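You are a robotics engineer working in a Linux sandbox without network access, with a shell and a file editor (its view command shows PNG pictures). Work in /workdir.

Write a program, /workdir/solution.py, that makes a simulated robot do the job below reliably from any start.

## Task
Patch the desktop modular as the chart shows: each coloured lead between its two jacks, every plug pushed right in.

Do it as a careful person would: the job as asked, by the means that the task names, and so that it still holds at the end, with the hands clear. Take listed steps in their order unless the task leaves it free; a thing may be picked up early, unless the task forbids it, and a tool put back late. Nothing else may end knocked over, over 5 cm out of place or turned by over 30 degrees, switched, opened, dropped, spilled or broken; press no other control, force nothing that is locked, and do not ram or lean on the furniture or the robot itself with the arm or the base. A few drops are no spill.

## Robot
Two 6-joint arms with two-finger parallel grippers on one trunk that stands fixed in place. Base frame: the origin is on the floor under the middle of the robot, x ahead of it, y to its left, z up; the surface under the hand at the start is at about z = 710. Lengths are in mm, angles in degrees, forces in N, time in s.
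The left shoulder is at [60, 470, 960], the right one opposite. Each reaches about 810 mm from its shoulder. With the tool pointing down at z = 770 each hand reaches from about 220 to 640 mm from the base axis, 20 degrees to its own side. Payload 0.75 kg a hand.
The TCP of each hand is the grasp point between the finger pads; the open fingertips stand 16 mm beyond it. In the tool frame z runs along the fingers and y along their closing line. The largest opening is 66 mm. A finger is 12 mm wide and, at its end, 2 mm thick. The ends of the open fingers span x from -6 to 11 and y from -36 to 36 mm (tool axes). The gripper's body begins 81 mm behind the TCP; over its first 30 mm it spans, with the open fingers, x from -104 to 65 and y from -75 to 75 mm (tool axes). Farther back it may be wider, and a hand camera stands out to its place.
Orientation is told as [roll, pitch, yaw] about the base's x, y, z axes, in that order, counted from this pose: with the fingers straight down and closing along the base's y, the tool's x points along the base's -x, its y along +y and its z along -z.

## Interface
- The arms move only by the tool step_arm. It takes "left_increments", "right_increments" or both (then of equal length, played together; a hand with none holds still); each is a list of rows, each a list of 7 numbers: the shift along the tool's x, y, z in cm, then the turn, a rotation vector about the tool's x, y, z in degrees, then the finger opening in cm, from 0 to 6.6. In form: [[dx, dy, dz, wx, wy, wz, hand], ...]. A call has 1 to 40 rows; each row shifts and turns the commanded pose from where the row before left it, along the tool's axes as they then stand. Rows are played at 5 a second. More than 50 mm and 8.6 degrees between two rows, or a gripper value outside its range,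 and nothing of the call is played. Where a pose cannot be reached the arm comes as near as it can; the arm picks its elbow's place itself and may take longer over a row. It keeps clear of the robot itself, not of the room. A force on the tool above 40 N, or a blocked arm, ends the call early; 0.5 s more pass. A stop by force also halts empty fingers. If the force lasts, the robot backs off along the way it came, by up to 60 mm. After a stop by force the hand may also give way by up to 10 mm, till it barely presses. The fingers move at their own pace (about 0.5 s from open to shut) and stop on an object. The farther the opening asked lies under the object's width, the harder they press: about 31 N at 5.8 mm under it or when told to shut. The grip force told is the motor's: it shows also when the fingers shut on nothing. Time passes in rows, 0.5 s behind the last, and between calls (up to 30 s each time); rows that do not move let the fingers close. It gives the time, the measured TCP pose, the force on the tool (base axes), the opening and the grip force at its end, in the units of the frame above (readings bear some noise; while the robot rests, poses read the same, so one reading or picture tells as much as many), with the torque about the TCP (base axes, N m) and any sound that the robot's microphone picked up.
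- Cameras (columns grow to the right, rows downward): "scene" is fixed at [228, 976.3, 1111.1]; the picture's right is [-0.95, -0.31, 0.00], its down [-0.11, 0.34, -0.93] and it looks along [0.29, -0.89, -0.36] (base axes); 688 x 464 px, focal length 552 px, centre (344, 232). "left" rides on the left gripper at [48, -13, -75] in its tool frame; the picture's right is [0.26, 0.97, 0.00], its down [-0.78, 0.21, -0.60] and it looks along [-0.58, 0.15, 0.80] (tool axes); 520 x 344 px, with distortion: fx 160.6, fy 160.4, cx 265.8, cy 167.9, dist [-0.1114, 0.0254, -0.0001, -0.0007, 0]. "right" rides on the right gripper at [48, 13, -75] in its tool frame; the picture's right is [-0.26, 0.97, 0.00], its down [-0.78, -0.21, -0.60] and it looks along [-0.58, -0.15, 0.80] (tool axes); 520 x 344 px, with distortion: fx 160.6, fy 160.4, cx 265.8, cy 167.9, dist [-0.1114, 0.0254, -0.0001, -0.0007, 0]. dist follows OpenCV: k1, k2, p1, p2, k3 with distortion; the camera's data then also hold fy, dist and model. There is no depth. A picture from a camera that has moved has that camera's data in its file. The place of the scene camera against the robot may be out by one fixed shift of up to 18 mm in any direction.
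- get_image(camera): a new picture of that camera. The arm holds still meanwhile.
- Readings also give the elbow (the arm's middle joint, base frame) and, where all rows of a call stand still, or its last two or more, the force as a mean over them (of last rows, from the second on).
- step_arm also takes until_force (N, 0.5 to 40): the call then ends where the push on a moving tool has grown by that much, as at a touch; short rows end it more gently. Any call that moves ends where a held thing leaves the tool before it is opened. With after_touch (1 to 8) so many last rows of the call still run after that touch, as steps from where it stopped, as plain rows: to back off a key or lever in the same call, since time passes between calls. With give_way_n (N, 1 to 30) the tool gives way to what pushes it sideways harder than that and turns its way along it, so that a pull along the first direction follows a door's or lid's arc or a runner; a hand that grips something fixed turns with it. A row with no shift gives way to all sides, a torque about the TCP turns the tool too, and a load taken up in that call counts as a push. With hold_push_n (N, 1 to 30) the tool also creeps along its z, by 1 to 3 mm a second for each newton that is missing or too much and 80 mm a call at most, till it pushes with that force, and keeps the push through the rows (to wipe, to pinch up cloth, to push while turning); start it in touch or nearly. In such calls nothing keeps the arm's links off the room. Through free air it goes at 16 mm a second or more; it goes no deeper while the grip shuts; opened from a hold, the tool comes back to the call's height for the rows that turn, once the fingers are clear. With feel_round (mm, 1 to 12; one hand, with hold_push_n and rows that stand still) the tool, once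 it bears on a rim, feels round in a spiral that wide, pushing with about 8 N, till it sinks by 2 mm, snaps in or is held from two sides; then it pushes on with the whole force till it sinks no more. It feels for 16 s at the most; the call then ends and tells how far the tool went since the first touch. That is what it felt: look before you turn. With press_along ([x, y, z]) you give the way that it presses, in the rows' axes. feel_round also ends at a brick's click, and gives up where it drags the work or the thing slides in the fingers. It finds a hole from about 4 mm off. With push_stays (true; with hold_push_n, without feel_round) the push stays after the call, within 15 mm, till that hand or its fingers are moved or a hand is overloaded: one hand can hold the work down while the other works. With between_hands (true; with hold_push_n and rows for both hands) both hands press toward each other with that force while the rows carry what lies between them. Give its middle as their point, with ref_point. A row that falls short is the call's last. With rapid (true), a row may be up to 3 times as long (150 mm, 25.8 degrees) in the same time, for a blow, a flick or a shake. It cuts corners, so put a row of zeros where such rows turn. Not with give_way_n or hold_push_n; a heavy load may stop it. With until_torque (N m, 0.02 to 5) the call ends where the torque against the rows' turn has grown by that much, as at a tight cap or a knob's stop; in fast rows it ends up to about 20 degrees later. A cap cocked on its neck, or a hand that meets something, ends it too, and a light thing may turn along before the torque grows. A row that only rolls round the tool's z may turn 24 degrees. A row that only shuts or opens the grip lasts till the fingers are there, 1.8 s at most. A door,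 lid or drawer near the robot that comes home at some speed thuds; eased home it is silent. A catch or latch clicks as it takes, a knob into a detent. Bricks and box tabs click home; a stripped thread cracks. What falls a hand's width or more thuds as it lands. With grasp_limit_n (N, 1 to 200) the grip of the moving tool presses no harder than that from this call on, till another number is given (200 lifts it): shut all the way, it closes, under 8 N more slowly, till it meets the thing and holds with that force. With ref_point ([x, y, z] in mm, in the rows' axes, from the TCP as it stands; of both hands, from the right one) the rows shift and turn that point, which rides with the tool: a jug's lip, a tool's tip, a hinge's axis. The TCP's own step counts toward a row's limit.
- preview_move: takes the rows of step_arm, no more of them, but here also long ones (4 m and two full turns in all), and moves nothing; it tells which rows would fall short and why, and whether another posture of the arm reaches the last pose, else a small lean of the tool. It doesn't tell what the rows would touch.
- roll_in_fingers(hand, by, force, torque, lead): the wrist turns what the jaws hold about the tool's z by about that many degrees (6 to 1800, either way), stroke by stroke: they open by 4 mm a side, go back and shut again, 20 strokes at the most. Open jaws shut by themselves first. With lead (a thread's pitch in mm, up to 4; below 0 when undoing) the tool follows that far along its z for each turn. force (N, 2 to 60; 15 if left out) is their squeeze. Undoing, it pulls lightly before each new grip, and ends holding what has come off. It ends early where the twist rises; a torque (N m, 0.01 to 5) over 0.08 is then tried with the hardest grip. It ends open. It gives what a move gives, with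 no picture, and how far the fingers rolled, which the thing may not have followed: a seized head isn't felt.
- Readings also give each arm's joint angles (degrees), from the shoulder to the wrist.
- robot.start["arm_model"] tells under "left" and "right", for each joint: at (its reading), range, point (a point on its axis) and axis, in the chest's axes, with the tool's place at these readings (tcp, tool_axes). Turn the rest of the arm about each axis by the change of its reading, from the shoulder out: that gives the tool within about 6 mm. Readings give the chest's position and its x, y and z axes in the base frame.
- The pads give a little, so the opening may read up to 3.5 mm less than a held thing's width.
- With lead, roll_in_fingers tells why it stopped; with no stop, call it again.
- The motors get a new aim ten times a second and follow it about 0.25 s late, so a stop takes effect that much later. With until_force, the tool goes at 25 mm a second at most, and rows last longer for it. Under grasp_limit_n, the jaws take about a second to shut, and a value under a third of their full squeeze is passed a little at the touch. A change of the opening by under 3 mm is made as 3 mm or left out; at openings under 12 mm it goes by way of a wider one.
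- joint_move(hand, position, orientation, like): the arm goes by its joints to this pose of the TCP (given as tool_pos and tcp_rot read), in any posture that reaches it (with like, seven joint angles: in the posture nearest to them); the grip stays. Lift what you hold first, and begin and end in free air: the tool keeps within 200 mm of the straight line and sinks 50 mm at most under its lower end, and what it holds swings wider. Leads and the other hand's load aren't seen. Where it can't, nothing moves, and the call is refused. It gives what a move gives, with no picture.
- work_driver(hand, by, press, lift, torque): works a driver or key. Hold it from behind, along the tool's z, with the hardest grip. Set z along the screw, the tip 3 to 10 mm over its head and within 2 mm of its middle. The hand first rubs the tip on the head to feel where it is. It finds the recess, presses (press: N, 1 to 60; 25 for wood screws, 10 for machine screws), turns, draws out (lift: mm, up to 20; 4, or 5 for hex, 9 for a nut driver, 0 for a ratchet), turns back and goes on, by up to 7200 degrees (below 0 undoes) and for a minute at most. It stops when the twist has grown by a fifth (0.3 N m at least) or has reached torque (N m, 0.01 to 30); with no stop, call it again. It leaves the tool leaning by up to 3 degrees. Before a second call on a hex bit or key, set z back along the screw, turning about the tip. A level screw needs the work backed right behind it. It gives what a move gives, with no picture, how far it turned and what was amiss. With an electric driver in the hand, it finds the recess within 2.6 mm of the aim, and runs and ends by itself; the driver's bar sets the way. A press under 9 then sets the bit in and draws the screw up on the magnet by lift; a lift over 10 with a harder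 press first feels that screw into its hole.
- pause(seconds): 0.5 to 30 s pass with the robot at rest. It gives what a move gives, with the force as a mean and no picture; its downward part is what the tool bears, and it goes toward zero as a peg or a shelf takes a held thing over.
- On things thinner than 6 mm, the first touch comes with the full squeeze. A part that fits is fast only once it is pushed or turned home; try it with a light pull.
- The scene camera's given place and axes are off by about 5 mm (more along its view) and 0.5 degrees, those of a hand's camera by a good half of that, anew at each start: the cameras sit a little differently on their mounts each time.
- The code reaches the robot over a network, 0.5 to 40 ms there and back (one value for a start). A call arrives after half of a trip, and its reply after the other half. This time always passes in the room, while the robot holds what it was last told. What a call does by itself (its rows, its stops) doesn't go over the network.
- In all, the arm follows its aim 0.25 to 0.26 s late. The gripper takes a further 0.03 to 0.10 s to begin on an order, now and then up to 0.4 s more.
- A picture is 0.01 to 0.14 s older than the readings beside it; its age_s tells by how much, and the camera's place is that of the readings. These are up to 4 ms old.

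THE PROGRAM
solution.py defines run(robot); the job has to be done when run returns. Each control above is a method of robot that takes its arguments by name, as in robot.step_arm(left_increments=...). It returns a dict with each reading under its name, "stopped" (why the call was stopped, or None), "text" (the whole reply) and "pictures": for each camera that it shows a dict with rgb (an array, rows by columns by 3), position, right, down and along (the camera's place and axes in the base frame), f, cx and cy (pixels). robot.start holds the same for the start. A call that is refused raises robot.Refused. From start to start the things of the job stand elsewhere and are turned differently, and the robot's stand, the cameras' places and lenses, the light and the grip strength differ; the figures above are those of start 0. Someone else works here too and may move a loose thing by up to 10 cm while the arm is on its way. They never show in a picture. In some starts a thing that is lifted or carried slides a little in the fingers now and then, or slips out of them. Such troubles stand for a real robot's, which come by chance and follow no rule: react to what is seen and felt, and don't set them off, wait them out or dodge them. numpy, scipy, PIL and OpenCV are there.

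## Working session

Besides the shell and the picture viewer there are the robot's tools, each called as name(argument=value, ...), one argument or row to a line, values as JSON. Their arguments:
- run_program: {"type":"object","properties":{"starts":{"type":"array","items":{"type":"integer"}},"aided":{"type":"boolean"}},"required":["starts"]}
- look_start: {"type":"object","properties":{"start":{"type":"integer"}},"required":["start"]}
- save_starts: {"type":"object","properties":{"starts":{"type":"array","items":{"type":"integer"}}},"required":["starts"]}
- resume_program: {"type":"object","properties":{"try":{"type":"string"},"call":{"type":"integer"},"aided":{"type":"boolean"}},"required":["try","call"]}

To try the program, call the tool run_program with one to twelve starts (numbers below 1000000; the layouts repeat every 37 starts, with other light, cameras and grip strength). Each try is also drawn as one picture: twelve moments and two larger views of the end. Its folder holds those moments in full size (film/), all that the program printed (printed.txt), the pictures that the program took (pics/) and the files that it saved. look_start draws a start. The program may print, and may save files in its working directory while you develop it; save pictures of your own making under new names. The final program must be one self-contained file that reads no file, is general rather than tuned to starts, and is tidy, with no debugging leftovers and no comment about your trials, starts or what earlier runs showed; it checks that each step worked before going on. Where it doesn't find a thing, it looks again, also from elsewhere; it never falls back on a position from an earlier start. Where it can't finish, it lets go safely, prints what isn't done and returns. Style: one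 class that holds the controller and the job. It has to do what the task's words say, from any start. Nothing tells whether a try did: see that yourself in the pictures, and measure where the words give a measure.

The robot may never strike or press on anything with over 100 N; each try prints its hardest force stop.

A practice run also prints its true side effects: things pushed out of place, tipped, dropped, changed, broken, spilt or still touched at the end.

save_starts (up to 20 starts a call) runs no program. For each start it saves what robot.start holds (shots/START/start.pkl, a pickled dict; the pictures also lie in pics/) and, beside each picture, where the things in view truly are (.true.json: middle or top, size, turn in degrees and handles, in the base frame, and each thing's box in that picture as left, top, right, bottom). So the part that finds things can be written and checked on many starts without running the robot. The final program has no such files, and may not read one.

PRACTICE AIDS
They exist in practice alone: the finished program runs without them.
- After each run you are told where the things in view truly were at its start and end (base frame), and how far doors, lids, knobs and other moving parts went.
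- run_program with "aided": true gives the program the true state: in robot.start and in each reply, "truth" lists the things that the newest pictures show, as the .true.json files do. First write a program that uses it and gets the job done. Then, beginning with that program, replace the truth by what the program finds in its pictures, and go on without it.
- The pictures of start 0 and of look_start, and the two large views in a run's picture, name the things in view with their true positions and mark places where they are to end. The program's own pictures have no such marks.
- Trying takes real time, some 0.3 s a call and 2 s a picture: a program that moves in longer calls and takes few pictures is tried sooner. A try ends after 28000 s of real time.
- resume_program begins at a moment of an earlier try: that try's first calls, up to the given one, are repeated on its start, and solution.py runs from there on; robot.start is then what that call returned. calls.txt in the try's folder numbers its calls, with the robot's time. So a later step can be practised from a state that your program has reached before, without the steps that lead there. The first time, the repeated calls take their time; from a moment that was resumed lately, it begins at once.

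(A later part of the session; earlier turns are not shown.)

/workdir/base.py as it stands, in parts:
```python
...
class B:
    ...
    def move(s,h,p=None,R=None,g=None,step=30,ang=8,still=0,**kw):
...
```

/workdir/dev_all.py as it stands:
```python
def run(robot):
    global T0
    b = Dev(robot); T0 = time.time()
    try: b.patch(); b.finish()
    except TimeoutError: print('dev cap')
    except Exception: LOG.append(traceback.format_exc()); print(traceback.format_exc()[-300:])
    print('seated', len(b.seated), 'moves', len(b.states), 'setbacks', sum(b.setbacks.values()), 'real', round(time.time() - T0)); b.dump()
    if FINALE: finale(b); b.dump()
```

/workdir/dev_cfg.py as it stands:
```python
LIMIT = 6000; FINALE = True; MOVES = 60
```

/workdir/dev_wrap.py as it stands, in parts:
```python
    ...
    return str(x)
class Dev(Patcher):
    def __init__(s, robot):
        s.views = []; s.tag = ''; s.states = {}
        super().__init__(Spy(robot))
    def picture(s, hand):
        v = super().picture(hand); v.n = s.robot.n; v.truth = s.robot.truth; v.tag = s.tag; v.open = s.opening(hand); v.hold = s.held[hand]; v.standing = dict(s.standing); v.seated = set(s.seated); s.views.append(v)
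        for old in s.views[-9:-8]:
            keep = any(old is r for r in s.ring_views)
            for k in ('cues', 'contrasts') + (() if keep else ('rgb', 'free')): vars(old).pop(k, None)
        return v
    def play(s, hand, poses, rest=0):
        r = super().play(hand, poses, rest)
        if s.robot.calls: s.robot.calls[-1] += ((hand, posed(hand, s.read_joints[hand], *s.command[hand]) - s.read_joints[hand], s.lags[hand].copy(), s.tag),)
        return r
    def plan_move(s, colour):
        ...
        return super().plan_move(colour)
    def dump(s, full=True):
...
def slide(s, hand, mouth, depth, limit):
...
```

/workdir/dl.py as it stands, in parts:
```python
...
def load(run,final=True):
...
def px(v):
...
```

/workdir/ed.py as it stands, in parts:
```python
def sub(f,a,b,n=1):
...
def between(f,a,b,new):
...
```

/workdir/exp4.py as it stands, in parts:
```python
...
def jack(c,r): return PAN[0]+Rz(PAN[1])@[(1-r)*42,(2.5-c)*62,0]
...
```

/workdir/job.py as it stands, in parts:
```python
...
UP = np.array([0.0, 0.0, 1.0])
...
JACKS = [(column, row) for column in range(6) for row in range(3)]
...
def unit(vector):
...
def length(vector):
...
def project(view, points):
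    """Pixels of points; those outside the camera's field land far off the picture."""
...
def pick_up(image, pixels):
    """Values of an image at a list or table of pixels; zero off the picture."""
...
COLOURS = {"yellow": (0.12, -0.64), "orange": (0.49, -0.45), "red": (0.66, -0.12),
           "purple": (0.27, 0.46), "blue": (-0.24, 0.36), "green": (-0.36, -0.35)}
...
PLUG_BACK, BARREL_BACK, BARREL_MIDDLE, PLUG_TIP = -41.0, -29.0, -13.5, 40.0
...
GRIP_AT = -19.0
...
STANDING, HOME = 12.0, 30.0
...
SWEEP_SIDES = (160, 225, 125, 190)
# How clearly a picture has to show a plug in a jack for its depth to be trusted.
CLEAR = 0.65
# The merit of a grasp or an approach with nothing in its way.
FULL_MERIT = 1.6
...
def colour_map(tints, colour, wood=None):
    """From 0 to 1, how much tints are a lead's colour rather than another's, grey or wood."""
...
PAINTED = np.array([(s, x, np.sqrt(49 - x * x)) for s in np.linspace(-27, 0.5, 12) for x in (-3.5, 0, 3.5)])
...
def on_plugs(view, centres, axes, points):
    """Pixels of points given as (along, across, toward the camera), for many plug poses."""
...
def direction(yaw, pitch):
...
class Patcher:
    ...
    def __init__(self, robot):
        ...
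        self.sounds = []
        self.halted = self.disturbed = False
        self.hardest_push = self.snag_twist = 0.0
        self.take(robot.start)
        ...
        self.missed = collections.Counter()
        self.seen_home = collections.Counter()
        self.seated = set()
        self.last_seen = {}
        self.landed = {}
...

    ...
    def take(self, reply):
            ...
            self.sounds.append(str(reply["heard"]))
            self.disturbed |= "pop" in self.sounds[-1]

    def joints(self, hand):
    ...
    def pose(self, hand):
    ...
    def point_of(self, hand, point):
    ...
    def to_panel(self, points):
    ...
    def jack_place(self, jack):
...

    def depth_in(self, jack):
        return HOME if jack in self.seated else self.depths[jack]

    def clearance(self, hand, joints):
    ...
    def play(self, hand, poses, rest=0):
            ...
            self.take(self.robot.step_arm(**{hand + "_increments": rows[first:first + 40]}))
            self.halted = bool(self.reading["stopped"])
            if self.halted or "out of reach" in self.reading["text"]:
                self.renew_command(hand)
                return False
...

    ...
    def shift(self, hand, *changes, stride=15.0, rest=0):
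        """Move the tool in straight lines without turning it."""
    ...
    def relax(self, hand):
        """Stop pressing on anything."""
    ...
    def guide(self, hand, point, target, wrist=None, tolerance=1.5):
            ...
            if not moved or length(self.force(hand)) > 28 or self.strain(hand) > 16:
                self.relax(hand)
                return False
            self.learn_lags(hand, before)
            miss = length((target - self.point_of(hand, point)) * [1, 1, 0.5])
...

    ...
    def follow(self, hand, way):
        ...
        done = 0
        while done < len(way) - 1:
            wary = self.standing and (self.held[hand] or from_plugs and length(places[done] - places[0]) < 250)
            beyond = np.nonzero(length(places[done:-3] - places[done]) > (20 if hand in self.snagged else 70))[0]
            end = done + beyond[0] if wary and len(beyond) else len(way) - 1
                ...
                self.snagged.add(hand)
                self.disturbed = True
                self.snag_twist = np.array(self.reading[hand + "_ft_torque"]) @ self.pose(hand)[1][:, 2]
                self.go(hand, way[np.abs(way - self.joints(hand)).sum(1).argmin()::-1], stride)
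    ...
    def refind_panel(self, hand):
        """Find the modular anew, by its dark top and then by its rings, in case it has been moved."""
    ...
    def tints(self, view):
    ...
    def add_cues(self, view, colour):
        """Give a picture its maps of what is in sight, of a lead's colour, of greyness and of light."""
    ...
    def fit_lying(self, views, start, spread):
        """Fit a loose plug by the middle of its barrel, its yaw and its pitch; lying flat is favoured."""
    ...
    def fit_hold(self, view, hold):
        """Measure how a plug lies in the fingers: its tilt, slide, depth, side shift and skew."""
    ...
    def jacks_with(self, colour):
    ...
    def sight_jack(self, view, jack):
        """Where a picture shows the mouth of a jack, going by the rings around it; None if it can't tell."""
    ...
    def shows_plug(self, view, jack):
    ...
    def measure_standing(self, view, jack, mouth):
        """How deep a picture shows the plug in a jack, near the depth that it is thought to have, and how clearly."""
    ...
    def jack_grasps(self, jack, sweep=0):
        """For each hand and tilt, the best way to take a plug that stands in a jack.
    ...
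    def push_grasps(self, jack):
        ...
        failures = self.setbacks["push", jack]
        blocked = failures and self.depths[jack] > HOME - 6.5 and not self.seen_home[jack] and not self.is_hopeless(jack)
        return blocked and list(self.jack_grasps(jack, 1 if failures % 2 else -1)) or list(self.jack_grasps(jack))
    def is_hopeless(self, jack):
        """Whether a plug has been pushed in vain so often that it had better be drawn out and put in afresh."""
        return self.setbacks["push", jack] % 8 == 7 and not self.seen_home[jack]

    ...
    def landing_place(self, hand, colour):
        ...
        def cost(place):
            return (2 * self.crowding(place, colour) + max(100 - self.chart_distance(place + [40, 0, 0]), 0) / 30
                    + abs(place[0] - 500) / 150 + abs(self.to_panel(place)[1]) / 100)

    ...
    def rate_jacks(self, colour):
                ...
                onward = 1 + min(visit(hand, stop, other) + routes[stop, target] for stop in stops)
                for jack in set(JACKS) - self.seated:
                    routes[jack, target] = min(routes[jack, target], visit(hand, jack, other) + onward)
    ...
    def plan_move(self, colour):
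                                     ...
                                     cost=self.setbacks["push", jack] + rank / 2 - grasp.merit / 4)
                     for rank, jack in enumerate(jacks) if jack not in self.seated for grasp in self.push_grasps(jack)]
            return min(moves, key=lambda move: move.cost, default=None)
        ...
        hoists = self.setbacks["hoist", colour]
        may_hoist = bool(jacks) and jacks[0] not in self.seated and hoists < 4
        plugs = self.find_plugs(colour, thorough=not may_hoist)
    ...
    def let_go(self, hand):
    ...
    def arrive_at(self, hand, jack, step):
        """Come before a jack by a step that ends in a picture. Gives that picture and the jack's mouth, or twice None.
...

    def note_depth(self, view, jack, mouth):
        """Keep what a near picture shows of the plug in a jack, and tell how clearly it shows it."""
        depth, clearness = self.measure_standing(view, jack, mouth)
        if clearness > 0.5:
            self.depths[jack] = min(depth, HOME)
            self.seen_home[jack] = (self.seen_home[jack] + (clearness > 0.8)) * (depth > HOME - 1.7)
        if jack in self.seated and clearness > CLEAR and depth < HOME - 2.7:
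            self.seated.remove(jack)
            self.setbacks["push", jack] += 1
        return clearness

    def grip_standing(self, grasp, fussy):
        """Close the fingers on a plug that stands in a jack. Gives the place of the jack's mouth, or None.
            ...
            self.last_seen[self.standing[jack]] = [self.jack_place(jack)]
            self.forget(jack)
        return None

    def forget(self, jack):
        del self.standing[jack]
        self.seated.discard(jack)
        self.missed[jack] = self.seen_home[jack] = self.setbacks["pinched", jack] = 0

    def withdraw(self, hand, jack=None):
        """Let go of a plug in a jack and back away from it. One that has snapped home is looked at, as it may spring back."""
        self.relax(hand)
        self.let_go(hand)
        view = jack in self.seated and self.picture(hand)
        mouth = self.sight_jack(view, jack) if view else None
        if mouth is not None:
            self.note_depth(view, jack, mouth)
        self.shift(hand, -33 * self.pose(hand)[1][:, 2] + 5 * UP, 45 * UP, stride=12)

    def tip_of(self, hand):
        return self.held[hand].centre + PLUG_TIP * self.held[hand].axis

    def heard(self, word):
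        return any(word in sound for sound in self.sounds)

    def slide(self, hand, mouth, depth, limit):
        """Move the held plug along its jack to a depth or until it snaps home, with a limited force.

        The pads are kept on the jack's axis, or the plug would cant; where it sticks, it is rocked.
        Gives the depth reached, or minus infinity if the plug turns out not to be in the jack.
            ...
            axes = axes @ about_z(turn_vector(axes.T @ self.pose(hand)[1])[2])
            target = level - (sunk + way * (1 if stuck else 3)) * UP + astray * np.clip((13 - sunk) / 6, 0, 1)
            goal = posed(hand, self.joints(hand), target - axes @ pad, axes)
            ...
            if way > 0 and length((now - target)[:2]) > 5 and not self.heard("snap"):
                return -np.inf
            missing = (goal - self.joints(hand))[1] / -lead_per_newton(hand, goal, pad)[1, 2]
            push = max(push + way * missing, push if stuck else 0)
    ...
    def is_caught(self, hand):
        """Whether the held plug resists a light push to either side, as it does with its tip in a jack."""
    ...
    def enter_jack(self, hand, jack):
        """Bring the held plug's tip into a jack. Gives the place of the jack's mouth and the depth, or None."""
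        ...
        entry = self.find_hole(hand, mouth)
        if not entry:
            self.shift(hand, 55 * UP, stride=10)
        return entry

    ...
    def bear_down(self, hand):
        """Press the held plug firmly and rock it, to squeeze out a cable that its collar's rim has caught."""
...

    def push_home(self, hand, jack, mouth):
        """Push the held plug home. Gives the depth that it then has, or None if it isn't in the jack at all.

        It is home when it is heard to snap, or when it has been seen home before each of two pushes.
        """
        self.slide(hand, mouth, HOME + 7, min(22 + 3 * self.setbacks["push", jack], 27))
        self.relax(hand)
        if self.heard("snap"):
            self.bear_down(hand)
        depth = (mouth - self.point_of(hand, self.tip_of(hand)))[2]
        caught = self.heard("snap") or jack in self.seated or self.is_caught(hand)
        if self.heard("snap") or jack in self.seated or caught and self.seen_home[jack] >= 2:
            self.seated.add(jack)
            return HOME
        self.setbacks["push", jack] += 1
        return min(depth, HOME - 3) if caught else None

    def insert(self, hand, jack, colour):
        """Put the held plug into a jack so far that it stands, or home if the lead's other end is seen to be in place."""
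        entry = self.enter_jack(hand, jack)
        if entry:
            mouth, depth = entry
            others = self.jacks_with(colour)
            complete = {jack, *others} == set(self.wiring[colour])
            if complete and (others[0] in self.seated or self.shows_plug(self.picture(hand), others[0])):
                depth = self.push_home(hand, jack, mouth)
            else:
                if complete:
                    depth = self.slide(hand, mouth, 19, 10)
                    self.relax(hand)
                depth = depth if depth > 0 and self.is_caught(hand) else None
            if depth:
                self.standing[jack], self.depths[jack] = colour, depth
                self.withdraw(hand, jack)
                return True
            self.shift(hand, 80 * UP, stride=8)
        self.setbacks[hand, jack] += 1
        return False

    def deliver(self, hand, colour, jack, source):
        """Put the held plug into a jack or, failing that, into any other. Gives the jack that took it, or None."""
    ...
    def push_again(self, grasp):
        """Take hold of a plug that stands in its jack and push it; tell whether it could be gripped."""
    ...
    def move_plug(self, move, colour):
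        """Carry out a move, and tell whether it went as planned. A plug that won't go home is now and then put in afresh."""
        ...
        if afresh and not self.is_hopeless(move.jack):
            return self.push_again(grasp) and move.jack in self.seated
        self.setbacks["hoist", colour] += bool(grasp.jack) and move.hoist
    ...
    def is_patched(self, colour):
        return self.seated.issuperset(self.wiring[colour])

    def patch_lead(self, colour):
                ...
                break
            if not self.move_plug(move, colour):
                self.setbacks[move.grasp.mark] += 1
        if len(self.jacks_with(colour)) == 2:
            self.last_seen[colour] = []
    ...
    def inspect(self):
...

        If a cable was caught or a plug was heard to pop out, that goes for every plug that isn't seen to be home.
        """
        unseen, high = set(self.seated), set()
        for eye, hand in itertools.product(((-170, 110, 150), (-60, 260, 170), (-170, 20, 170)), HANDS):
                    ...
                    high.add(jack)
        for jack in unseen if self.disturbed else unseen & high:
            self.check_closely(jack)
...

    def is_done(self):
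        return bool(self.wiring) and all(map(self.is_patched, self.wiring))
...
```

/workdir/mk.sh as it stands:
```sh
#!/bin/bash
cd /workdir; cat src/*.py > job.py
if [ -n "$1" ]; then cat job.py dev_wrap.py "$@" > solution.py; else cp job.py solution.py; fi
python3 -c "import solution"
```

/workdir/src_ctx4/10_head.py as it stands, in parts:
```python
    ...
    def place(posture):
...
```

```bash
cd /workdir && cat dl.py t_tint3.py t_pinch.py ed.py; ls runs | tail -30
```

```text
import pickle,cv2,numpy as np,glob,sys
from job import *
from montage import montage
np.set_printoptions(suppress=True,linewidth=200,precision=2)
def load(run,final=True):
    run=f'runs/{run}' if not run.startswith('runs') else run
    L=pickle.load(open(run+'/log.pkl','rb')); b=Patcher.__new__(Patcher); b.panel=L['panel']; b.errors=L['errors']; b.chart=L['chart']; b.plugged={}; b.calls=L['calls']; b.log=L; b.white=L.get('white',{}); b.standing={}; b.seated=set()
    V=[]
    F=sorted([f for f in glob.glob(run+'/pics/*.png') if 'scene' not in f and not f.split('/')[-1].startswith('000')],key=lambda f:int(f.split('/')[-1].split('_')[0])); F=F[len(F)-len(L['views']):]
    for d,f in zip(L['views'],F):
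        v=SimpleNamespace(**d); v.file=f; V.append(v); assert v.hand in f
        if final: b.place_camera(v,b.errors[v.hand])
    return b,V
def px(v):
    im=cv2.imread(v.file); v.rgb=im[...,::-1].astype(np.float32); v.free=Patcher.free_of_fingers(v,v.open); return v
def show(v,gamma=0.8):
    im=(255*(px(v).rgb[...,::-1]/255)**gamma).astype(np.uint8).copy()
    cs,_=cv2.findContours((v.free<0.5).astype(np.uint8),cv2.RETR_LIST,cv2.CHAIN_APPROX_NONE); cv2.drawContours(im,cs,-1,(255,0,255),1); return im
def tplugs(v): return [t for t in (v.truth or []) if t['name'].endswith('plug')]
def scatter(x,y,c=None,w=270,h=190,yl=None,title=''):
    im=np.full((h,w,3),255,np.uint8); x=np.array(x,float); y=np.array(y,float); yl=yl or (y.min()-1e-6,y.max()+1e-6)
    X=lambda a:int(8+(a-x.min())/(np.ptp(x)+1e-9)*(w-16)); Y=lambda a:int(h-8-(a-yl[0])/(yl[1]-yl[0])*(h-16))
    cv2.line(im,(0,Y(0)),(w,Y(0)),(200,200,200)); cv2.line(im,(X(0),0),(X(0),h),(200,200,200)); cv2.rectangle(im,(0,0),(w-1,h-1),(0,0,0))
    for i in range(len(x)): cv2.circle(im,(X(x[i]),Y(y[i])),2,(0,0,220) if c is not None and c[i]>0 else (220,0,0),-1)
    cv2.putText(im,f'{title} x {x.min():.2f}..{x.max():.2f} y {yl[0]:.1f}..{yl[1]:.1f}',(3,12),0,0.38,(0,0,0),1,cv2.LINE_AA); return im
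from dl import *
import glob
for run in sorted(glob.glob('runs/03[45]_start*')):
    run=run[5:]; b,V=load(run); o=collections.defaultdict(list)
    for v in V:
        if v.tag=='measure_hold' and v.hold and getattr(v,'colour','') in('yellow','orange') and v.open>10:
            px(v); ti=b.tints(v); h=v.hold
            pts=on_plugs(v,(v.tool[1]@h.centre+v.tool[0])[None],(v.tool[1]@h.axis)[None],np.array([(s,x,6.5) for s in np.linspace(-22,-4,8) for x in(-2,0,2)]))
            t=np.median(pick_up(ti,pts)[0],0); o[v.colour].append((round(heading(np.array([t[0],t[1],0.]))),v.n))
            del v.rgb
    print(run[9:],{c:[a for a,n in x][:14] for c,x in o.items()})
from dl import *
import glob
rows=[]
for run in sorted(glob.glob('runs/03[45]_start*')):
    run=run[5:]; b,V=load(run); L=open(f'runs/{run}/log.txt').read().split('\n')
    for i,v in enumerate(V[:-2]):
        if v.tag=='take_loose' and V[i+1].tag=='measure_hold' and V[i+1].open>10:
            w=V[i+1]; c=v.colour; px(v); px(w)
            before=[t for u in V[max(i-3,0):i+1] for t in tplugs(u)]
            nxt=[u for u in V[i+2:i+5] if u.tag in('enter_jack','measure_hold')]
            def moved(us):
                out={}
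                for u in us:
                    for t in tplugs(u):
                        n=t['name'].split()[0]; B=[x for x in before if x['name']==t['name']]
                        if n!=c and t.get('tilt',0)>20 and len({round(x['centre'][0]/9)*1000+round(x['centre'][1]/9) for x in B})>=2:
                            d=min(length(np.array(x['centre'])-t['centre']) for x in B)
                            if d>2.5: out[n]=max(out.get(n,0),round(d))
                return out
            # foreign paint in the footprint before the grasp
            tcp,axes=w.tool; h=w.hold; centre=tcp+axes@h.centre-60*UP; axis=axes@h.axis; axis=unit(axis*[1,1,0]); side=np.cross(UP,axis)
            pts=np.array([centre+(GRIP_AT+s)*axis+x*side-4*UP for s in np.arange(-8,9,2) for x in np.arange(-14,14.1,1)])
            f={}
            for o in COLOURS:
                if o!=c:
                    b.add_cues(v,o); p=pick_up(v.cues,project(v,pts)); f[o]=np.mean((p[:,1]>0.45)*p[:,0])
            o=max(f,key=f.get)
            rows.append((run[9:],v.n,w.n,c,w.open,moved([w]),moved(nxt),o,round(f[o],2)))
            del v.rgb,w.rgb
pickle.dump(rows,open('pinch.pkl','wb')); print(len(rows))
for r in rows:
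    if r[5] or any(x>40 for x in r[6].values()) or r[8]>0.04: print(*r)
def sub(f,a,b,n=1):
    f=f if '.' in f else F[f]; s=open(f).read(); assert s.count(a)>=1,(f,a); open(f,'w').write(s.replace(a,b) if n==0 else s.replace(a,b,n))
def between(f,a,b,new):
    f=f if '.' in f else F[f]; s=open(f).read(); i=s.index(a); j=s.index(b,i) if b else len(s); open(f,'w').write(s[:i]+new+s[j:])
F={'head':'src/10_head.py','vis':'src/20_vision.py','cls':'src/30_class.py','plugs':'src/40_plugs.py','plan':'src/50_plan.py','job':'src/60_job.py'}
033_start107
033_start108
033_start109
033_start110
033_start45
033_start56
034_start112
034_start115
034_start117
034_start119
034_start120
034_start122
034_start123
034_start125
034_start126
034_start130
034_start133
034_start145
035_start168
035_start169
035_start172
035_start173
035_start174
035_start176
035_start177
035_start178
035_start179
035_start180
035_start181
035_start183
```

```bash
cd /workdir && cat > t_vote.py <<'E'
import re,glob,collections,numpy as np
num=lambda s:[float(x) for x in re.findall(r'-?\d+\.?\d*(?:e-?\d+)?',s)]
R=[]
for f in sorted(glob.glob('runs/03[3-9]*/log.txt')):
    L=open(f).read().split('\n'); insp=False
    for i,l in enumerate(L):
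        m=re.match(r'(\d+) +measure_standing (.*)->(.*)',l)
        if not m: continue
        v=num(m[3]); z=num(m[2])[2:]
        if not z: continue
        prev=' '.join(L[max(i-4,0):i]); nxt=L[i+1] if i+1<len(L) else ''
        kind='post' if 'slide 37' in prev and 'plan_move' not in prev and 'measure_standing' not in prev else 'face' if 'plan_move' in prev and 'measure_standing' not in prev else 'other'
        R.append((f[5:-8],int(m[1]),kind,v[0],v[1],784-z[0]))
for kind in('post','face'):
    print(kind)
    for lo,hi in((22,27.5),(27.5,28.5),(28.5,33)):
        S=[r for r in R if r[2]==kind and lo<=r[5]<hi]
        print(' true',lo,hi,len(S),'vote',sum(r[3]>=29 and r[4]>.5 for r in S),'reset',sum(r[3]<28.3 and r[4]>.5 for r in S),'unseat',sum(r[3]<27.3 and r[4]>.65 for r in S),'unclear',sum(r[4]<=.5 for r in S))
        if lo==22: print('  ',[r for r in S if r[3]>=28.5])
E
python3 t_vote.py
```

```text
post
 true 22 27.5 2 vote 0 reset 2 unseat 0 unclear 0
   []
 true 27.5 28.5 0 vote 0 reset 0 unseat 0 unclear 0
 true 28.5 33 103 vote 71 reset 0 unseat 0 unclear 32
face
 true 22 27.5 36 vote 4 reset 29 unseat 24 unclear 3
   [('034_start115', 1317, 'face', 28.5, 0.43, 27.0), ('035_start172', 777, 'face', 29.0, 0.68, 27.0), ('035_start172', 1408, 'face', 29.0, 0.85, 26.0), ('035_start173', 363, 'face', 29.0, 0.82, 26.0), ('035_start176', 1248, 'face', 29.0, 0.78, 27.0)]
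 true 27.5 28.5 1 vote 0 reset 1 unseat 0 unclear 0
 true 28.5 33 14 vote 7 reset 0 unseat 0 unclear 7
```

```bash
cd /workdir && cat >> t_vote.py <<'E'
for kind in('post','face','other'):
    for lo,hi in((22,27.5),(28.5,33)):
        S=[r for r in R if r[2]==kind and lo<=r[5]<hi and r[4]>.5]
        print(kind,lo,sorted(collections.Counter(r[3] for r in S).items()))
S=[r for r in R if r[2]=='face' and r[5]<22 and r[4]>.5]; print('face low',sorted(collections.Counter(r[3]-r[5] for r in S).items()))
print('post unclear',sorted(collections.Counter(r[3] for r in R if r[2]=='post' and r[4]<=.5).items()))
print([r for r in R if r[2]=='post' and r[5]<28])
E
python3 t_vote.py | tail -9; for r in 035_start172:740:900 035_start173:330:420 035_start176:1200:1330; do IFS=: read a b c <<< $r; python3 lg.py $a $b $c | grep -v BAD | cut -c1-300; done
```

```text
post 22 [(27.0, 1), (27.5, 1)]
post 28.5 [(29.5, 5), (30.0, 9), (30.5, 28), (31.0, 14), (31.5, 9), (32.0, 3), (35.0, 3)]
face 22 [(19.34, 1), (23.38, 1), (24.49, 1), (24.5, 3), (24.76, 1), (25.5, 1), (25.86, 1), (26.0, 3), (26.5, 9), (27.0, 6), (27.5, 1), (28.0, 1), (29.0, 4)]
face 28.5 [(29.5, 1), (30.5, 1), (31.0, 1), (31.5, 4)]
other 22 [(21.86, 1), (22.28, 1), (23.0, 1), (23.5, 1), (24.0, 1), (24.1, 1), (24.48, 1), (25.0, 2), (25.5, 3), (26.0, 2), (26.18, 1), (27.0, 2), (27.5, 1), (29.0, 1)]
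other 28.5 [(23.0, 10), (23.5, 3), (24.0, 1), (25.5, 3), (26.0, 5), (26.5, 4), (27.0, 5), (27.5, 1), (28.0, 6), (28.5, 8), (29.0, 8), (29.5, 20), (30.0, 21), (30.5, 28), (31.0, 32), (31.5, 21), (32.0, 11), (32.5, 10), (33.0, 5), (34.0, 3), (34.5, 4), (35.0, 8)]
face low [(-5.279999999999999, 1), (-3.7699999999999996, 1), (-3.5, 1), (-3.0500000000000007, 1), (-2.41, 1), (-1.83, 1), (-1.7800000000000011, 1), (-1.7200000000000006, 1), (-1.6600000000000001, 2), (-1.5899999999999999, 1), (-1.5100000000000016, 1), (-1.5099999999999998, 1), (-1.4600000000000009, 1), (-1.4400000000000013, 1), (-1.3900000000000006, 1), (-1.29, 1), (-1.2899999999999991, 1), (-1.2699999999999996, 2), (-1.25, 1), (-1.2400000000000002, 1), (-1.1799999999999997, 1), (-1.0600000000000005, 1), (-1.0500000000000007, 1), (-1.0299999999999994, 1), (-0.9299999999999997, 1), (-0.9200000000000017, 1), (-0.8800000000000008, 1), (-0.8699999999999992, 1), (-0.8599999999999994, 2), (-0.8300000000000001, 1), (-0.8200000000000003, 1), (-0.8000000000000007, 1), (-0.7899999999999991, 1), (-0.7600000000000016, 1), (-0.7599999999999998, 1), (-0.75, 1), (-0.7399999999999984, 1), (-0.7200000000000006, 1), (-0.6600000000000001, 1), (-0.6400000000000006, 1), (-0.6300000000000008, 1), (-0.6099999999999994, 1), (-0.5899999999999999, 1), (-0.5600000000000005, 1), (-0.5500000000000007, 1), (-0.5399999999999991, 1), (-0.5199999999999996, 1), (-0.5, 1), (-0.4299999999999997, 1), (-0.4200000000000017, 1), (-0.41000000000000014, 1), (-0.39000000000000057, 1), (-0.3800000000000008, 1), (-0.370000000000001, 1), (-0.33000000000000007, 1), (-0.3200000000000003, 1), (-0.3000000000000007, 1), (-0.28999999999999915, 1), (-0.28000000000000114, 1), (-0.2699999999999996, 1), (-0.25, 2), (-0.23000000000000043, 1), (-0.22000000000000064, 1),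 (-0.19000000000000128, 1), (-0.17999999999999972, 1), (-0.15000000000000036, 1), (-0.13000000000000078, 1), (-0.129999999999999, 1), (-0.120000000000001, 1), (-0.10999999999999943, 2), (-0.08000000000000007, 2), (-0.0799999999999983, 2), (-0.05999999999999872, 1), (-0.03999999999999915, 1), (-0.02999999999999936, 1), (-0.019999999999999574, 2), (-0.009999999999999787, 1), (0.0, 2), (0.009999999999999787, 1), (0.02999999999999936, 2), (0.03999999999999915, 3), (0.05000000000000071, 1), (0.05999999999999872, 1), (0.0799999999999983, 1), (0.08999999999999986, 1), (0.09999999999999964, 2), (0.10999999999999943, 1), (0.129999999999999, 2), (0.13000000000000078, 1), (0.14000000000000057, 1), (0.15000000000000036, 1), (0.16000000000000014, 1), (0.16999999999999993, 1), (0.17999999999999972, 3), (0.1899999999999995, 1), (0.19000000000000128, 2), (0.1999999999999993, 1), (0.21999999999999886, 1), (0.23000000000000043, 2), (0.23999999999999844, 2), (0.25, 2), (0.2599999999999998, 2), (0.2699999999999996, 1), (0.28999999999999915, 5), (0.3000000000000007, 3), (0.3099999999999987, 1), (0.3100000000000005, 2), (0.3200000000000003, 1), (0.3299999999999983, 1), (0.33999999999999986, 5), (0.3500000000000014, 1), (0.35999999999999943, 1), (0.379999999999999, 1), (0.3999999999999986, 1), (0.41000000000000014, 2), (0.41999999999999993, 1), (0.4299999999999997, 2), (0.4399999999999995, 1), (0.4499999999999993, 3), (0.46000000000000085, 2), (0.46999999999999886, 2), (0.47000000000000064, 2), (0.5, 2), (0.5199999999999996, 2), (0.5299999999999994, 1), (0.5399999999999991, 1), (0.5500000000000007, 2), (0.5700000000000003, 1), (0.5800000000000001, 1), (0.6199999999999992, 1), (0.620000000000001, 2), (0.629999999999999, 3), (0.6300000000000008, 1), (0.6400000000000006, 2), (0.6499999999999986,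 2), (0.6699999999999999, 4), (0.6799999999999997, 1), (0.6900000000000013, 1), (0.6999999999999993, 1), (0.7100000000000009, 3), (0.7199999999999989, 2), (0.7300000000000004, 3), (0.7399999999999984, 1), (0.75, 2), (0.7599999999999998, 1), (0.7699999999999996, 1), (0.7800000000000011, 2), (0.7899999999999991, 1), (0.8000000000000007, 2), (0.8200000000000003, 2), (0.8299999999999983, 2), (0.8399999999999999, 2), (0.8499999999999996, 1), (0.8599999999999994, 1), (0.8699999999999992, 1), (0.8800000000000008, 1), (0.8900000000000006, 1), (0.8999999999999986, 1), (0.9199999999999999, 1), (0.9200000000000017, 1), (0.9299999999999997, 2), (0.9499999999999993, 1), (0.9600000000000009, 2), (0.9700000000000006, 2), (1.0, 3), (1.0099999999999998, 1), (1.0100000000000016, 2), (1.0299999999999994, 1), (1.0300000000000011, 2), (1.0399999999999991, 2), (1.0500000000000007, 3), (1.0600000000000005, 2), (1.0700000000000003, 3), (1.0899999999999999, 2), (1.1000000000000014, 1), (1.1099999999999994, 1), (1.1400000000000006, 1), (1.1499999999999986, 1), (1.1600000000000001, 2), (1.1799999999999997, 2), (1.1999999999999993, 2), (1.2100000000000009, 1), (1.2300000000000004, 1), (1.2399999999999984, 2), (1.2600000000000016, 1), (1.2699999999999996, 1), (1.2799999999999994, 1), (1.2800000000000011, 1), (1.2899999999999991, 1), (1.3000000000000007, 1), (1.3099999999999987, 1), (1.3200000000000003, 1), (1.3499999999999996, 2), (1.3500000000000014, 1), (1.3599999999999994, 1), (1.3800000000000008, 1), (1.3900000000000006, 2), (1.3999999999999986, 1), (1.4100000000000001, 1), (1.4299999999999997, 3), (1.4499999999999993, 2), (1.4699999999999989, 1), (1.4800000000000004, 1), (1.5199999999999996, 1), (1.5299999999999994, 1), (1.5300000000000011, 1), (1.5399999999999991, 1), (1.5500000000000007, 1),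 (1.5600000000000005, 1), (1.5899999999999999, 2), (1.6099999999999994, 1), (1.6600000000000001, 3), (1.6900000000000013, 1), (1.7300000000000004, 3), (1.75, 2), (1.7599999999999998, 2), (1.7600000000000016, 1), (1.8000000000000007, 1), (1.8100000000000005, 1), (1.8299999999999983, 1), (1.870000000000001, 1), (1.8999999999999986, 1), (1.9600000000000009, 1), (1.9700000000000006, 1), (1.9800000000000004, 1), (2.08, 1), (2.1000000000000014, 1), (2.1099999999999994, 2), (2.1400000000000006, 1), (2.289999999999999, 1), (2.370000000000001, 1), (2.4499999999999993, 2), (2.6400000000000006, 1), (3.0199999999999996, 1), (3.030000000000001, 1), (3.120000000000001, 1), (3.2300000000000004, 1), (3.5100000000000016, 1), (3.59, 1), (4.399999999999999, 1)]
post unclear [(28.5, 1), (29.5, 5), (30.0, 6), (30.5, 6), (31.0, 9), (31.5, 2), (32.0, 2), (32.5, 1)]
[('035_start172', 269, 'post', 27.0, 0.63, 26.0), ('035_start176', 187, 'post', 27.5, 0.59, 27.0)]
SWEEP+40[-7.3 -1.4 24.1] push29~27 W 
772 blu: L62 22 m0.7>22 M29@0.7/27 strain14 strain14 guideFAIL(3,4,0) SWEEP--120[10.  0.6 18. ] push32~10SNAP 
797 ora: L45 [502,516 y-4] m1.4>02HOIST C45,1 OOR C46,1 hoist[497,441] T-2 s7:3 s14:3 W =02 
847 ora: L45 [467,413 y24] m1.4>32 take_looseFAIL 
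855 ora: L40 [495,420 y26] m1.3>32 width0.0 take_looseFAIL 
868 ora: L45 [588,407 y9 r10] m1.0>32 C46,1 T-2 s7:3 
TRUE OK 10 believed 12
M26@0.7/26 SWEEP--120[-18.6 -0.2 19.1] push30~27 W 
359 yel: L62 01 m0.6>01 M29@0.8/26 T3 SWEEP+-100[ 8.5 -2.1 22.4] width13.0 push33:6SNAP M32@0.7/30 
398 red: R45 [557,-357 y18] m1.3>50HOIST C46,2 
TRUE OK 10 believed 12
M28@0.8/26 T5 SWEEP+40[-11.7 -0.7 23.1] push32~29 W 
1238 blu: R62 22 m0.7>22 M29@0.8/27 SWEEP--120[-21.1  6.2 22.3] strain13 push33~14SNAP M30@0.8/30 
1272 ora: L45 [484,162,766 y-110 r10] m1.2>00HOIST width3.0 take_looseFAIL 
1302 ora: L25 [472,290,726 y101 r10] m-0.2>00HOIST C27,0 C42,13(p0.3 m0.6 e0.4) 
TRUE OK 9 believed 12
```

```bash
cd /workdir && rm -rf src_ctx13 && cp -r src src_ctx13 && cat > e14.py <<'E'
from ed import *
# --- signs of being home
sub('cls','''        self.seen_home = collections.Counter()
        self.seated = set()
''','''        self.signs = collections.Counter()
''')
sub('cls','''        self.halted = self.disturbed = False
''','''        self.halted = False
        self.jolts = self.jolts_checked = 0
''')
sub('cls','''            self.disturbed |= "pop" in self.sounds[-1]
''','''            self.jolts += "pop" in self.sounds[-1]
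''')
sub('cls','''    def depth_in(self, jack):
        return HOME if jack in self.seated else self.depths[jack]
''','''    def is_home(self, jack):
        """Whether there are two signs that the plug in a jack is right in."""
        return self.signs[jack] >= 2

    def depth_in(self, jack):
        return HOME if self.signs[jack] else self.depths[jack]
''')
sub('cls','''            self.halted = bool(self.reading["stopped"])
''','''            self.halted = bool(self.reading["stopped"])
            self.jolts += self.halted
''')
sub('cls','''            wary = self.standing and (self.held[hand] or from_plugs and length(places[done] - places[0]) < 250)
''','''            wary = self.held[hand] or from_plugs and length(places[done] - places[0]) < 250
''')
sub('cls','''                self.disturbed = True
''','''                self.jolts += 1
''')
sub('plan','''and not self.seen_home[jack] and not self.is_hopeless(jack)''','''and not self.signs[jack] and not self.is_hopeless(jack)''')
sub('plan','''% 8 == 7 and not self.seen_home[jack]''','''% 8 == 7 and not self.signs[jack]''')
sub('plan','''for jack in set(JACKS) - self.seated:''','''for jack in itertools.filterfalse(self.is_home, JACKS):''')
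sub('plan','''if jack not in self.seated for grasp''','''if not self.is_home(jack) for grasp''')
sub('plan','''jacks[0] not in self.seated and''','''not self.is_home(jacks[0]) and''')
sub('plan','''+ abs(place[0] - 500) / 150 + abs(self.to_panel(place)[1]) / 100)''','''+ abs(place[0] - 500) / 150 + max(place[0] - 590, 0) / 30 + abs(self.to_panel(place)[1]) / 100)''')
between('job','    def note_depth(','    def grip_standing(','''    def note_depth(self, view, jack, mouth):
        """Weigh what a near picture shows of the plug in a jack, and tell how clearly it shows it."""
        depth, clearness = self.measure_standing(view, jack, mouth)
        if clearness > 0.5:
            self.depths[jack] = min(depth, HOME)
            self.signs[jack] *= depth > HOME - 1.7
        self.signs[jack] += clearness > 0.3 and depth > HOME - 0.7
        return clearness

''')
between('job','    def forget(','    def tip_of(','''    def forget(self, jack):
        del self.standing[jack]
        self.missed[jack] = self.signs[jack] = self.setbacks["pinched", jack] = 0

    def withdraw(self, hand, pushed=None):
        """Let go of a plug in a jack and back away from it. If it has been pushed, look how deep it stays."""
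        self.relax(hand)
        self.let_go(hand)
        if pushed:
            view = self.picture(hand)
            mouth = self.sight_jack(view, pushed)
            if mouth is not None:
                self.note_depth(view, pushed, mouth)
            self.setbacks["push", pushed] += not self.is_home(pushed)
        self.shift(hand, -33 * self.pose(hand)[1][:, 2] + 5 * UP, 45 * UP, stride=12)

    def lift_off(self, hand, jack):
        """Lift the held plug away from a jack. If it jams in there, it is left standing."""
        self.shift(hand, 60 * UP, stride=10)
        depth = (self.jack_place(jack) - self.point_of(hand, self.tip_of(hand)))[2]
        if self.halted and depth > 0:
            self.standing[jack], self.depths[jack] = self.in_work, np.clip(depth, STANDING, HOME - 3)
            self.withdraw(hand)

''')
sub('job','''        self.forget(jack)
        self.shift(hand, 55 * UP, stride=10)
''','''        self.forget(jack)
        self.lift_off(hand, jack)
''')
sub('job','''        if not entry:
            self.shift(hand, 55 * UP, stride=10)
''','''        if not entry:
            self.lift_off(hand, jack)
''')
sub('job','''            target = level - (sunk + way * (1 if stuck else 3)) * UP''','''            astray *= 0.6 if stuck and sunk > 4.5 else 1
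            target = level - (sunk + way * (1 if stuck else 3)) * UP''')
sub('job','''                return -np.inf
''','''                self.relax(hand)
                return sunk if self.is_caught(hand) else -np.inf
''')
between('job','    def push_home(','    def deliver(','''    def push_home(self, hand, jack, mouth):
        """Push the held plug home. Gives the depth that it then has, or None if it isn't in the jack at all.

        An easy snap counts as two signs that it is home. A hard one counts as one, as it may spring back off a cable.
        """
        self.slide(hand, mouth, HOME + 7, min(22 + 3 * self.setbacks["push", jack], 27))
        self.relax(hand)
        if self.heard("snap"):
            self.signs[jack] = 2 if self.hardest_push < 20 else 1
            self.bear_down(hand)
        elif self.signs[jack]:
            self.signs[jack] += 0.5
        depth = (mouth - self.point_of(hand, self.tip_of(hand)))[2]
        return min(depth, HOME - 3) if self.signs[jack] or self.is_caught(hand) else None

    def insert(self, hand, jack, colour):
        """Put the held plug into a jack so far that it stands, or home if the lead's other end is seen to be in place."""
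        entry = self.enter_jack(hand, jack)
        if entry:
            mouth, depth = entry
            others = self.jacks_with(colour)
            complete = {jack, *others} == set(self.wiring[colour])
            push = complete and (self.is_home(others[0]) or self.shows_plug(self.picture(hand), others[0]))
            if push:
                depth = self.push_home(hand, jack, mouth)
            else:
                if complete:
                    depth = self.slide(hand, mouth, 19, 10)
                    self.relax(hand)
                depth = depth if depth > 0 and self.is_caught(hand) else None
            if depth:
                self.standing[jack], self.depths[jack] = colour, depth
                self.withdraw(hand, push and jack)
            else:
                self.lift_off(hand, jack)
        self.setbacks[hand, jack] += jack not in self.standing
        return jack in self.standing

''')
sub('job','''return self.push_again(grasp) and move.jack in self.seated''','''return self.push_again(grasp) and self.is_home(move.jack)''')
sub('job','''        return self.seated.issuperset(self.wiring[colour])''','''        return all(self.is_home(jack) and self.standing[jack] == colour for jack in self.wiring[colour])''')
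sub('job','''            if not self.move_plug(move, colour):
                self.setbacks[move.grasp.mark] += 1
''','''            jolts = self.jolts
            if not self.move_plug(move, colour):
                self.setbacks[move.grasp.mark] += 1
            if self.jolts > jolts:
                self.refind_panel(move.grasp.hand)
''')
sub('job','''        If a cable was caught or a plug was heard to pop out, that goes for every plug that isn't seen to be home.
        """
        unseen, high = set(self.seated), set()''','''        If a hand was caught or a plug was heard to pop out, that goes for every plug that isn't seen to be home.
        """
        unseen, high = set(self.standing), set()''')
between('job','        for jack in unseen if self.disturbed','    def is_done(','''        for jack in high | unseen if self.jolts > self.jolts_checked else high:
            self.check_closely(jack)
        self.jolts_checked = self.jolts

    def check_closely(self, jack):
        """Doubt that a plug is home until a picture from near shows it."""
        self.signs[jack] = 1
        for grasp in sorted(self.jack_grasps(jack), key=lambda grasp: -grasp.merit)[:3]:
            view, mouth = self.arrive_at(grasp.hand, jack, functools.partial(self.face_standing, grasp))
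            if view:
                self.shift(grasp.hand, 55 * UP)
                self.note_depth(view, jack, mouth)
            if self.signs[jack] != 1:
                break
        self.setbacks["push", jack] += not self.signs[jack]

''')
sub('vis','''# How clearly a picture has to show a plug in a jack for its depth to be trusted.
CLEAR = 0.65
''','')
sub('dev_wrap.py','''class Dev(Patcher):
''','''class Dev(Patcher):
    seated = property(lambda s: {j for j in s.standing if s.is_home(j)})
''')
sub('dl.py','b.seated=set()','b.signs=collections.Counter()')
E
python3 e14.py && ./mk.sh dev_cfg.py dev_all.py && grep -n "seated\|seen_home\|disturbed\|CLEAR" src/*.py
cat > t_riv.py <<'E'
from dl import *
import glob,re
rows=[]
for run in sorted(glob.glob('runs/03[45]_start*')):
    run=run[5:]; b,V=load(run); log=open(f'runs/{run}/log.txt').read()
    for i,v in enumerate(V):
        if not hasattr(v,'colour'): continue
        if v.tag=='measure_hold' and v.hold and v.open>10:
            px(v); b.add_cues(v,v.colour); h=b.fit_hold(v,v.hold); c,a=v.tool[1]@h.centre+v.tool[0],v.tool[1]@h.axis; kind='held'
        elif v.tag=='take_loose':
            m=[x for x in re.finditer(r'(\d+)  plan_move .*plug\(\[(.*?)\] yaw (\S+) pitch (\S+)',log) if int(x[1])<=v.n][-1]
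            c=np.array(m[2].split(),float); a=direction(float(m[3]),float(m[4])); px(v); b.add_cues(v,v.colour)
            p=b.fit_lying([v],[*(c+BARREL_MIDDLE*a),float(m[3]),float(m[4])],(5,5,0,4,0)); c,a=p.centre,p.axis; kind='pre %.2f'%p.score
            if p.score<0.8: continue
        else: continue
        pix=on_plugs(v,c[None],a[None],PAINTED); t=pick_up(b.tints(v).astype(np.float32),pix)[0]; f=pick_up(v.free,pix)[0]
        P={n:float((colour_map(t,n)*f).sum()/(f.sum()+1e-3)) for n in COLOURS}; own=P.pop(v.colour); r=max(P,key=P.get)
        rows.append((run[9:],v.n,kind,v.colour,round(own,2),r,round(P[r],2)))
        for k in('rgb','free','cues','contrasts'): vars(v).pop(k,None)
print(len(rows))
for r in rows:
    if r[6]>0.85*r[4]: print(*r)
E
time python3 t_riv.py
```

```text
1088
168 180 pre 0.96 yellow 0.56 orange 0.55
168 189 held yellow 0.35 orange 0.77
168 193 held yellow 0.26 orange 0.79
real	2m21.059s
user	2m4.707s
sys	0m6.846s
```

```bash
cd /workdir && cat > t_pinch2.py <<'E'
from dl import *
import glob,re
rows=[]; P={(r[0],r[1]):r for r in pickle.load(open('pinch.pkl','rb'))}
SAME=[{'yellow','orange','blue'},{'purple','green','red'}]
for run in sorted(glob.glob('runs/03[45]_start*')):
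    run=run[5:]; b,V=load(run); log=open(f'runs/{run}/log.txt').read()
    for i,v in enumerate(V):
        if v.tag=='take_loose' and V[i-1].tag=='find_plugs':
            m=[x for x in re.finditer(r'(\d+)  plan_move .*plug\(\[(.*?)\] yaw (\S+) pitch (\S+).* to (.*)',log) if int(x[1])<=v.n][-1]
            c=np.array(m[2].split(),float); a=direction(float(m[3]),float(m[4])); out=[]
            for u in (V[i-1],v):
                px(u); b.add_cues(u,v.colour); p=b.fit_lying([u],[*(c+BARREL_MIDDLE*a),float(m[3]),float(m[4])],(5,5,0,4,0) if u is v else (1,1,0,1,0))
                side=unit(np.cross(UP,p.axis)); pts=np.array([p.centre+(GRIP_AT+s)*p.axis+x*side-4*UP for s in np.arange(-8,9,2) for x in np.arange(-14,14.1,1)]); f={}
                for o in next(s for s in SAME if v.colour in s)-{v.colour}:
                    b.add_cues(u,o); q=pick_up(u.cues,project(u,pts)); f[o]=np.mean((q[:,1]>0.45)*q[:,0])
                u.colour=v.colour=[x for x in COLOURS if x not in f and any(x in s and set(f)<=s for s in SAME)][0]
                o=max(f,key=f.get); out+=[o,round(f[o],2)]
                for k in('rgb','free','cues','contrasts'): vars(u).pop(k,None)
            r=P.get((run[9:],v.n)); rows.append((run[9:],v.n,v.colour,m[5],*out,r and r[4:7]))
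print(len(rows))
for r in rows:
    if max(r[5],r[7])>0.03: print(*r)
E
time python3 t_pinch2.py
```

```text
399
112 101 yellow (1, 0) orange 0.13 orange 0.2 (12.4, {}, {})
115 156 purple (5, 1) HOIST green 0.16 red 0.02 (12.6, {'green': 10}, {'green': 163})
115 567 orange (3, 2) blue 0.12 yellow 0.0 (11.7, {'blue': 3}, {'blue': 3})
119 71 purple (5, 1) HOIST red 0.07 red 0.04 (11.8, {'green': 5}, {'green': 158})
119 151 purple (4, 2) red 0.15 green 0.1 None
119 167 purple (4, 2) red 0.2 red 0.08 (11.9, {}, {})
119 326 yellow (1, 0) orange 0.19 orange 0.0 None
119 504 green (4, 0) red 0.05 red 0.14 (11.9, {}, {})
122 471 green (4, 0) red 0.01 red 0.06 (11.7, {}, {})
123 68 yellow (0, 1) HOIST orange 0.13 orange 0.03 (12.4, {'orange': 3}, {})
123 188 purple (5, 1) HOIST red 0.01 red 0.04 (12.4, {}, {})
125 99 purple (4, 2) green 0.04 green 0.06 (11.9, {}, {})
126 175 yellow (0, 1) orange 0.15 orange 0.1 (12.5, {'orange': 21}, {'orange': 72})
126 313 purple (5, 0) HOIST red 0.06 red 0.04 (12.5, {}, {})
126 362 purple (5, 1) red 0.01 red 0.04 None
126 1607 red (5, 2) HOIST purple 0.0 purple 0.18 None
130 333 purple (5, 1) HOIST red 0.03 red 0.07 (12.6, {}, {})
133 62 purple (5, 1) HOIST red 0.07 red 0.02 (12.5, {}, {})
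133 100 purple (4, 2) green 0.11 red 0.02 (11.8, {'green': 3}, {'green': 3})
145 60 purple (5, 1) HOIST red 0.07 red 0.05 (11.9, {}, {})
145 100 purple (4, 2) green 0.03 green 0.07 (12.2, {'green': 5}, {'green': 5})
168 79 yellow (0, 1) HOIST orange 0.13 orange 0.0 (12.4, {'orange': 4}, {'orange': 4})
168 180 yellow (1, 0) orange 0.43 orange 0.24 (12.4, {'orange': 56}, {'orange': 218})
168 310 red (3, 0) green 0.06 green 0.07 (11.8, {'green': 6}, {'green': 6})
168 1190 purple (5, 1) HOIST red 0.05 red 0.04 (12.4, {}, {})
168 1341 orange None HOIST yellow 0.3 yellow 0.37 None
168 1366 orange None HOIST yellow 0.23 yellow 0.34 None
168 1465 orange None HOIST yellow 0.14 yellow 0.63 None
169 249 red (3, 0) purple 0.0 green 0.11 (11.8, {'green': 13}, {'green': 87})
172 1053 green (4, 0) purple 0.0 purple 0.14 (11.9, {'purple': 34}, {'purple': 34})
172 1273 purple (4, 2) red 0.05 red 0.01 (12.5, {}, {})
173 630 blue (3, 1) yellow 0.0 orange 0.13 (11.8, {'orange': 27}, {'orange': 350})
174 101 yellow (1, 0) orange 0.07 orange 0.19 (12.2, {}, {})
174 725 blue (3, 1) orange 0.07 yellow 0.0 (11.8, {}, {})
174 1492 purple (4, 2) red 0.04 red 0.0 (11.8, {}, {})
176 117 yellow (1, 0) orange 0.02 orange 0.16 (12.2, {'orange': 10}, {'orange': 231})
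176 928 purple (5, 1) HOIST red 0.05 red 0.04 (12.5, {}, {})
176 1066 purple (4, 2) red 0.04 red 0.01 (12.5, {}, {})
177 390 blue (2, 2) orange 0.08 orange 0.11 (12.0, {}, {})
177 1132 purple (5, 1) HOIST red 0.0 red 0.04 (12.6, {}, {})
178 439 red (5, 1) HOIST purple 0.07 purple 0.05 (12.2, {'purple': 3}, {'purple': 3})
178 744 blue (0, 2) HOIST orange 0.1 orange 0.1 (12.6, {}, {})
179 1377 green (4, 0) purple 0.05 purple 0.12 (12.0, {'purple': 19}, {'purple': 19})
179 1806 purple (5, 1) HOIST red 0.05 red 0.06 (12.6, {}, {})
179 1851 purple (4, 2) red 0.07 red 0.03 (12.0, {}, {})
180 102 yellow (1, 0) orange 0.05 orange 0.0 (11.9, {'orange': 3}, {'orange': 3})
180 221 red (3, 0) green 0.09 purple 0.0 (11.5, {}, {})
180 251 red (3, 0) green 0.07 green 0.07 (12.6, {}, {})
180 281 red (3, 0) purple 0.13 purple 0.06 (12.6, {'purple': 6}, {'purple': 6})
180 487 blue (3, 1) orange 0.09 orange 0.09 (12.2, {}, {})
180 879 green (4, 0) purple 0.12 purple 0.06 (11.5, {'purple': 6}, {'purple': 6})
181 67 yellow (0, 1) HOIST orange 0.05 orange 0.0 None
181 78 yellow (0, 1) HOIST orange 0.09 orange 0.01 None
181 89 yellow (0, 1) HOIST orange 0.15 orange 0.11 None
181 100 yellow (0, 1) HOIST orange 0.23 orange 0.0 None
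181 113 yellow (0, 1) HOIST orange 0.0 orange 0.06 None
181 161 yellow (1, 0) orange 0.09 orange 0.14 (12.5, {'orange': 5}, {'orange': 5})
181 1008 purple (5, 1) HOIST red 0.06 red 0.07 (12.5, {}, {})
183 131 yellow (1, 0) orange 0.13 blue 0.14 (11.9, {'blue': 4, 'orange': 3}, {'blue': 4, 'orange': 3})
183 162 yellow (1, 0) orange 0.05 orange 0.04 (12.2, {'orange': 4}, {'orange': 4})
183 1407 green (4, 0) purple 0.02 purple 0.04 (11.5, {'purple': 3}, {'purple': 3})
183 1706 purple (5, 1) HOIST red 0.03 red 0.05 (12.6, {}, {})
183 1765 purple (4, 2) red 0.03 red 0.04 (12.2, {}, {})
real	2m8.356s
user	1m51.976s
sys	0m12.932s
```

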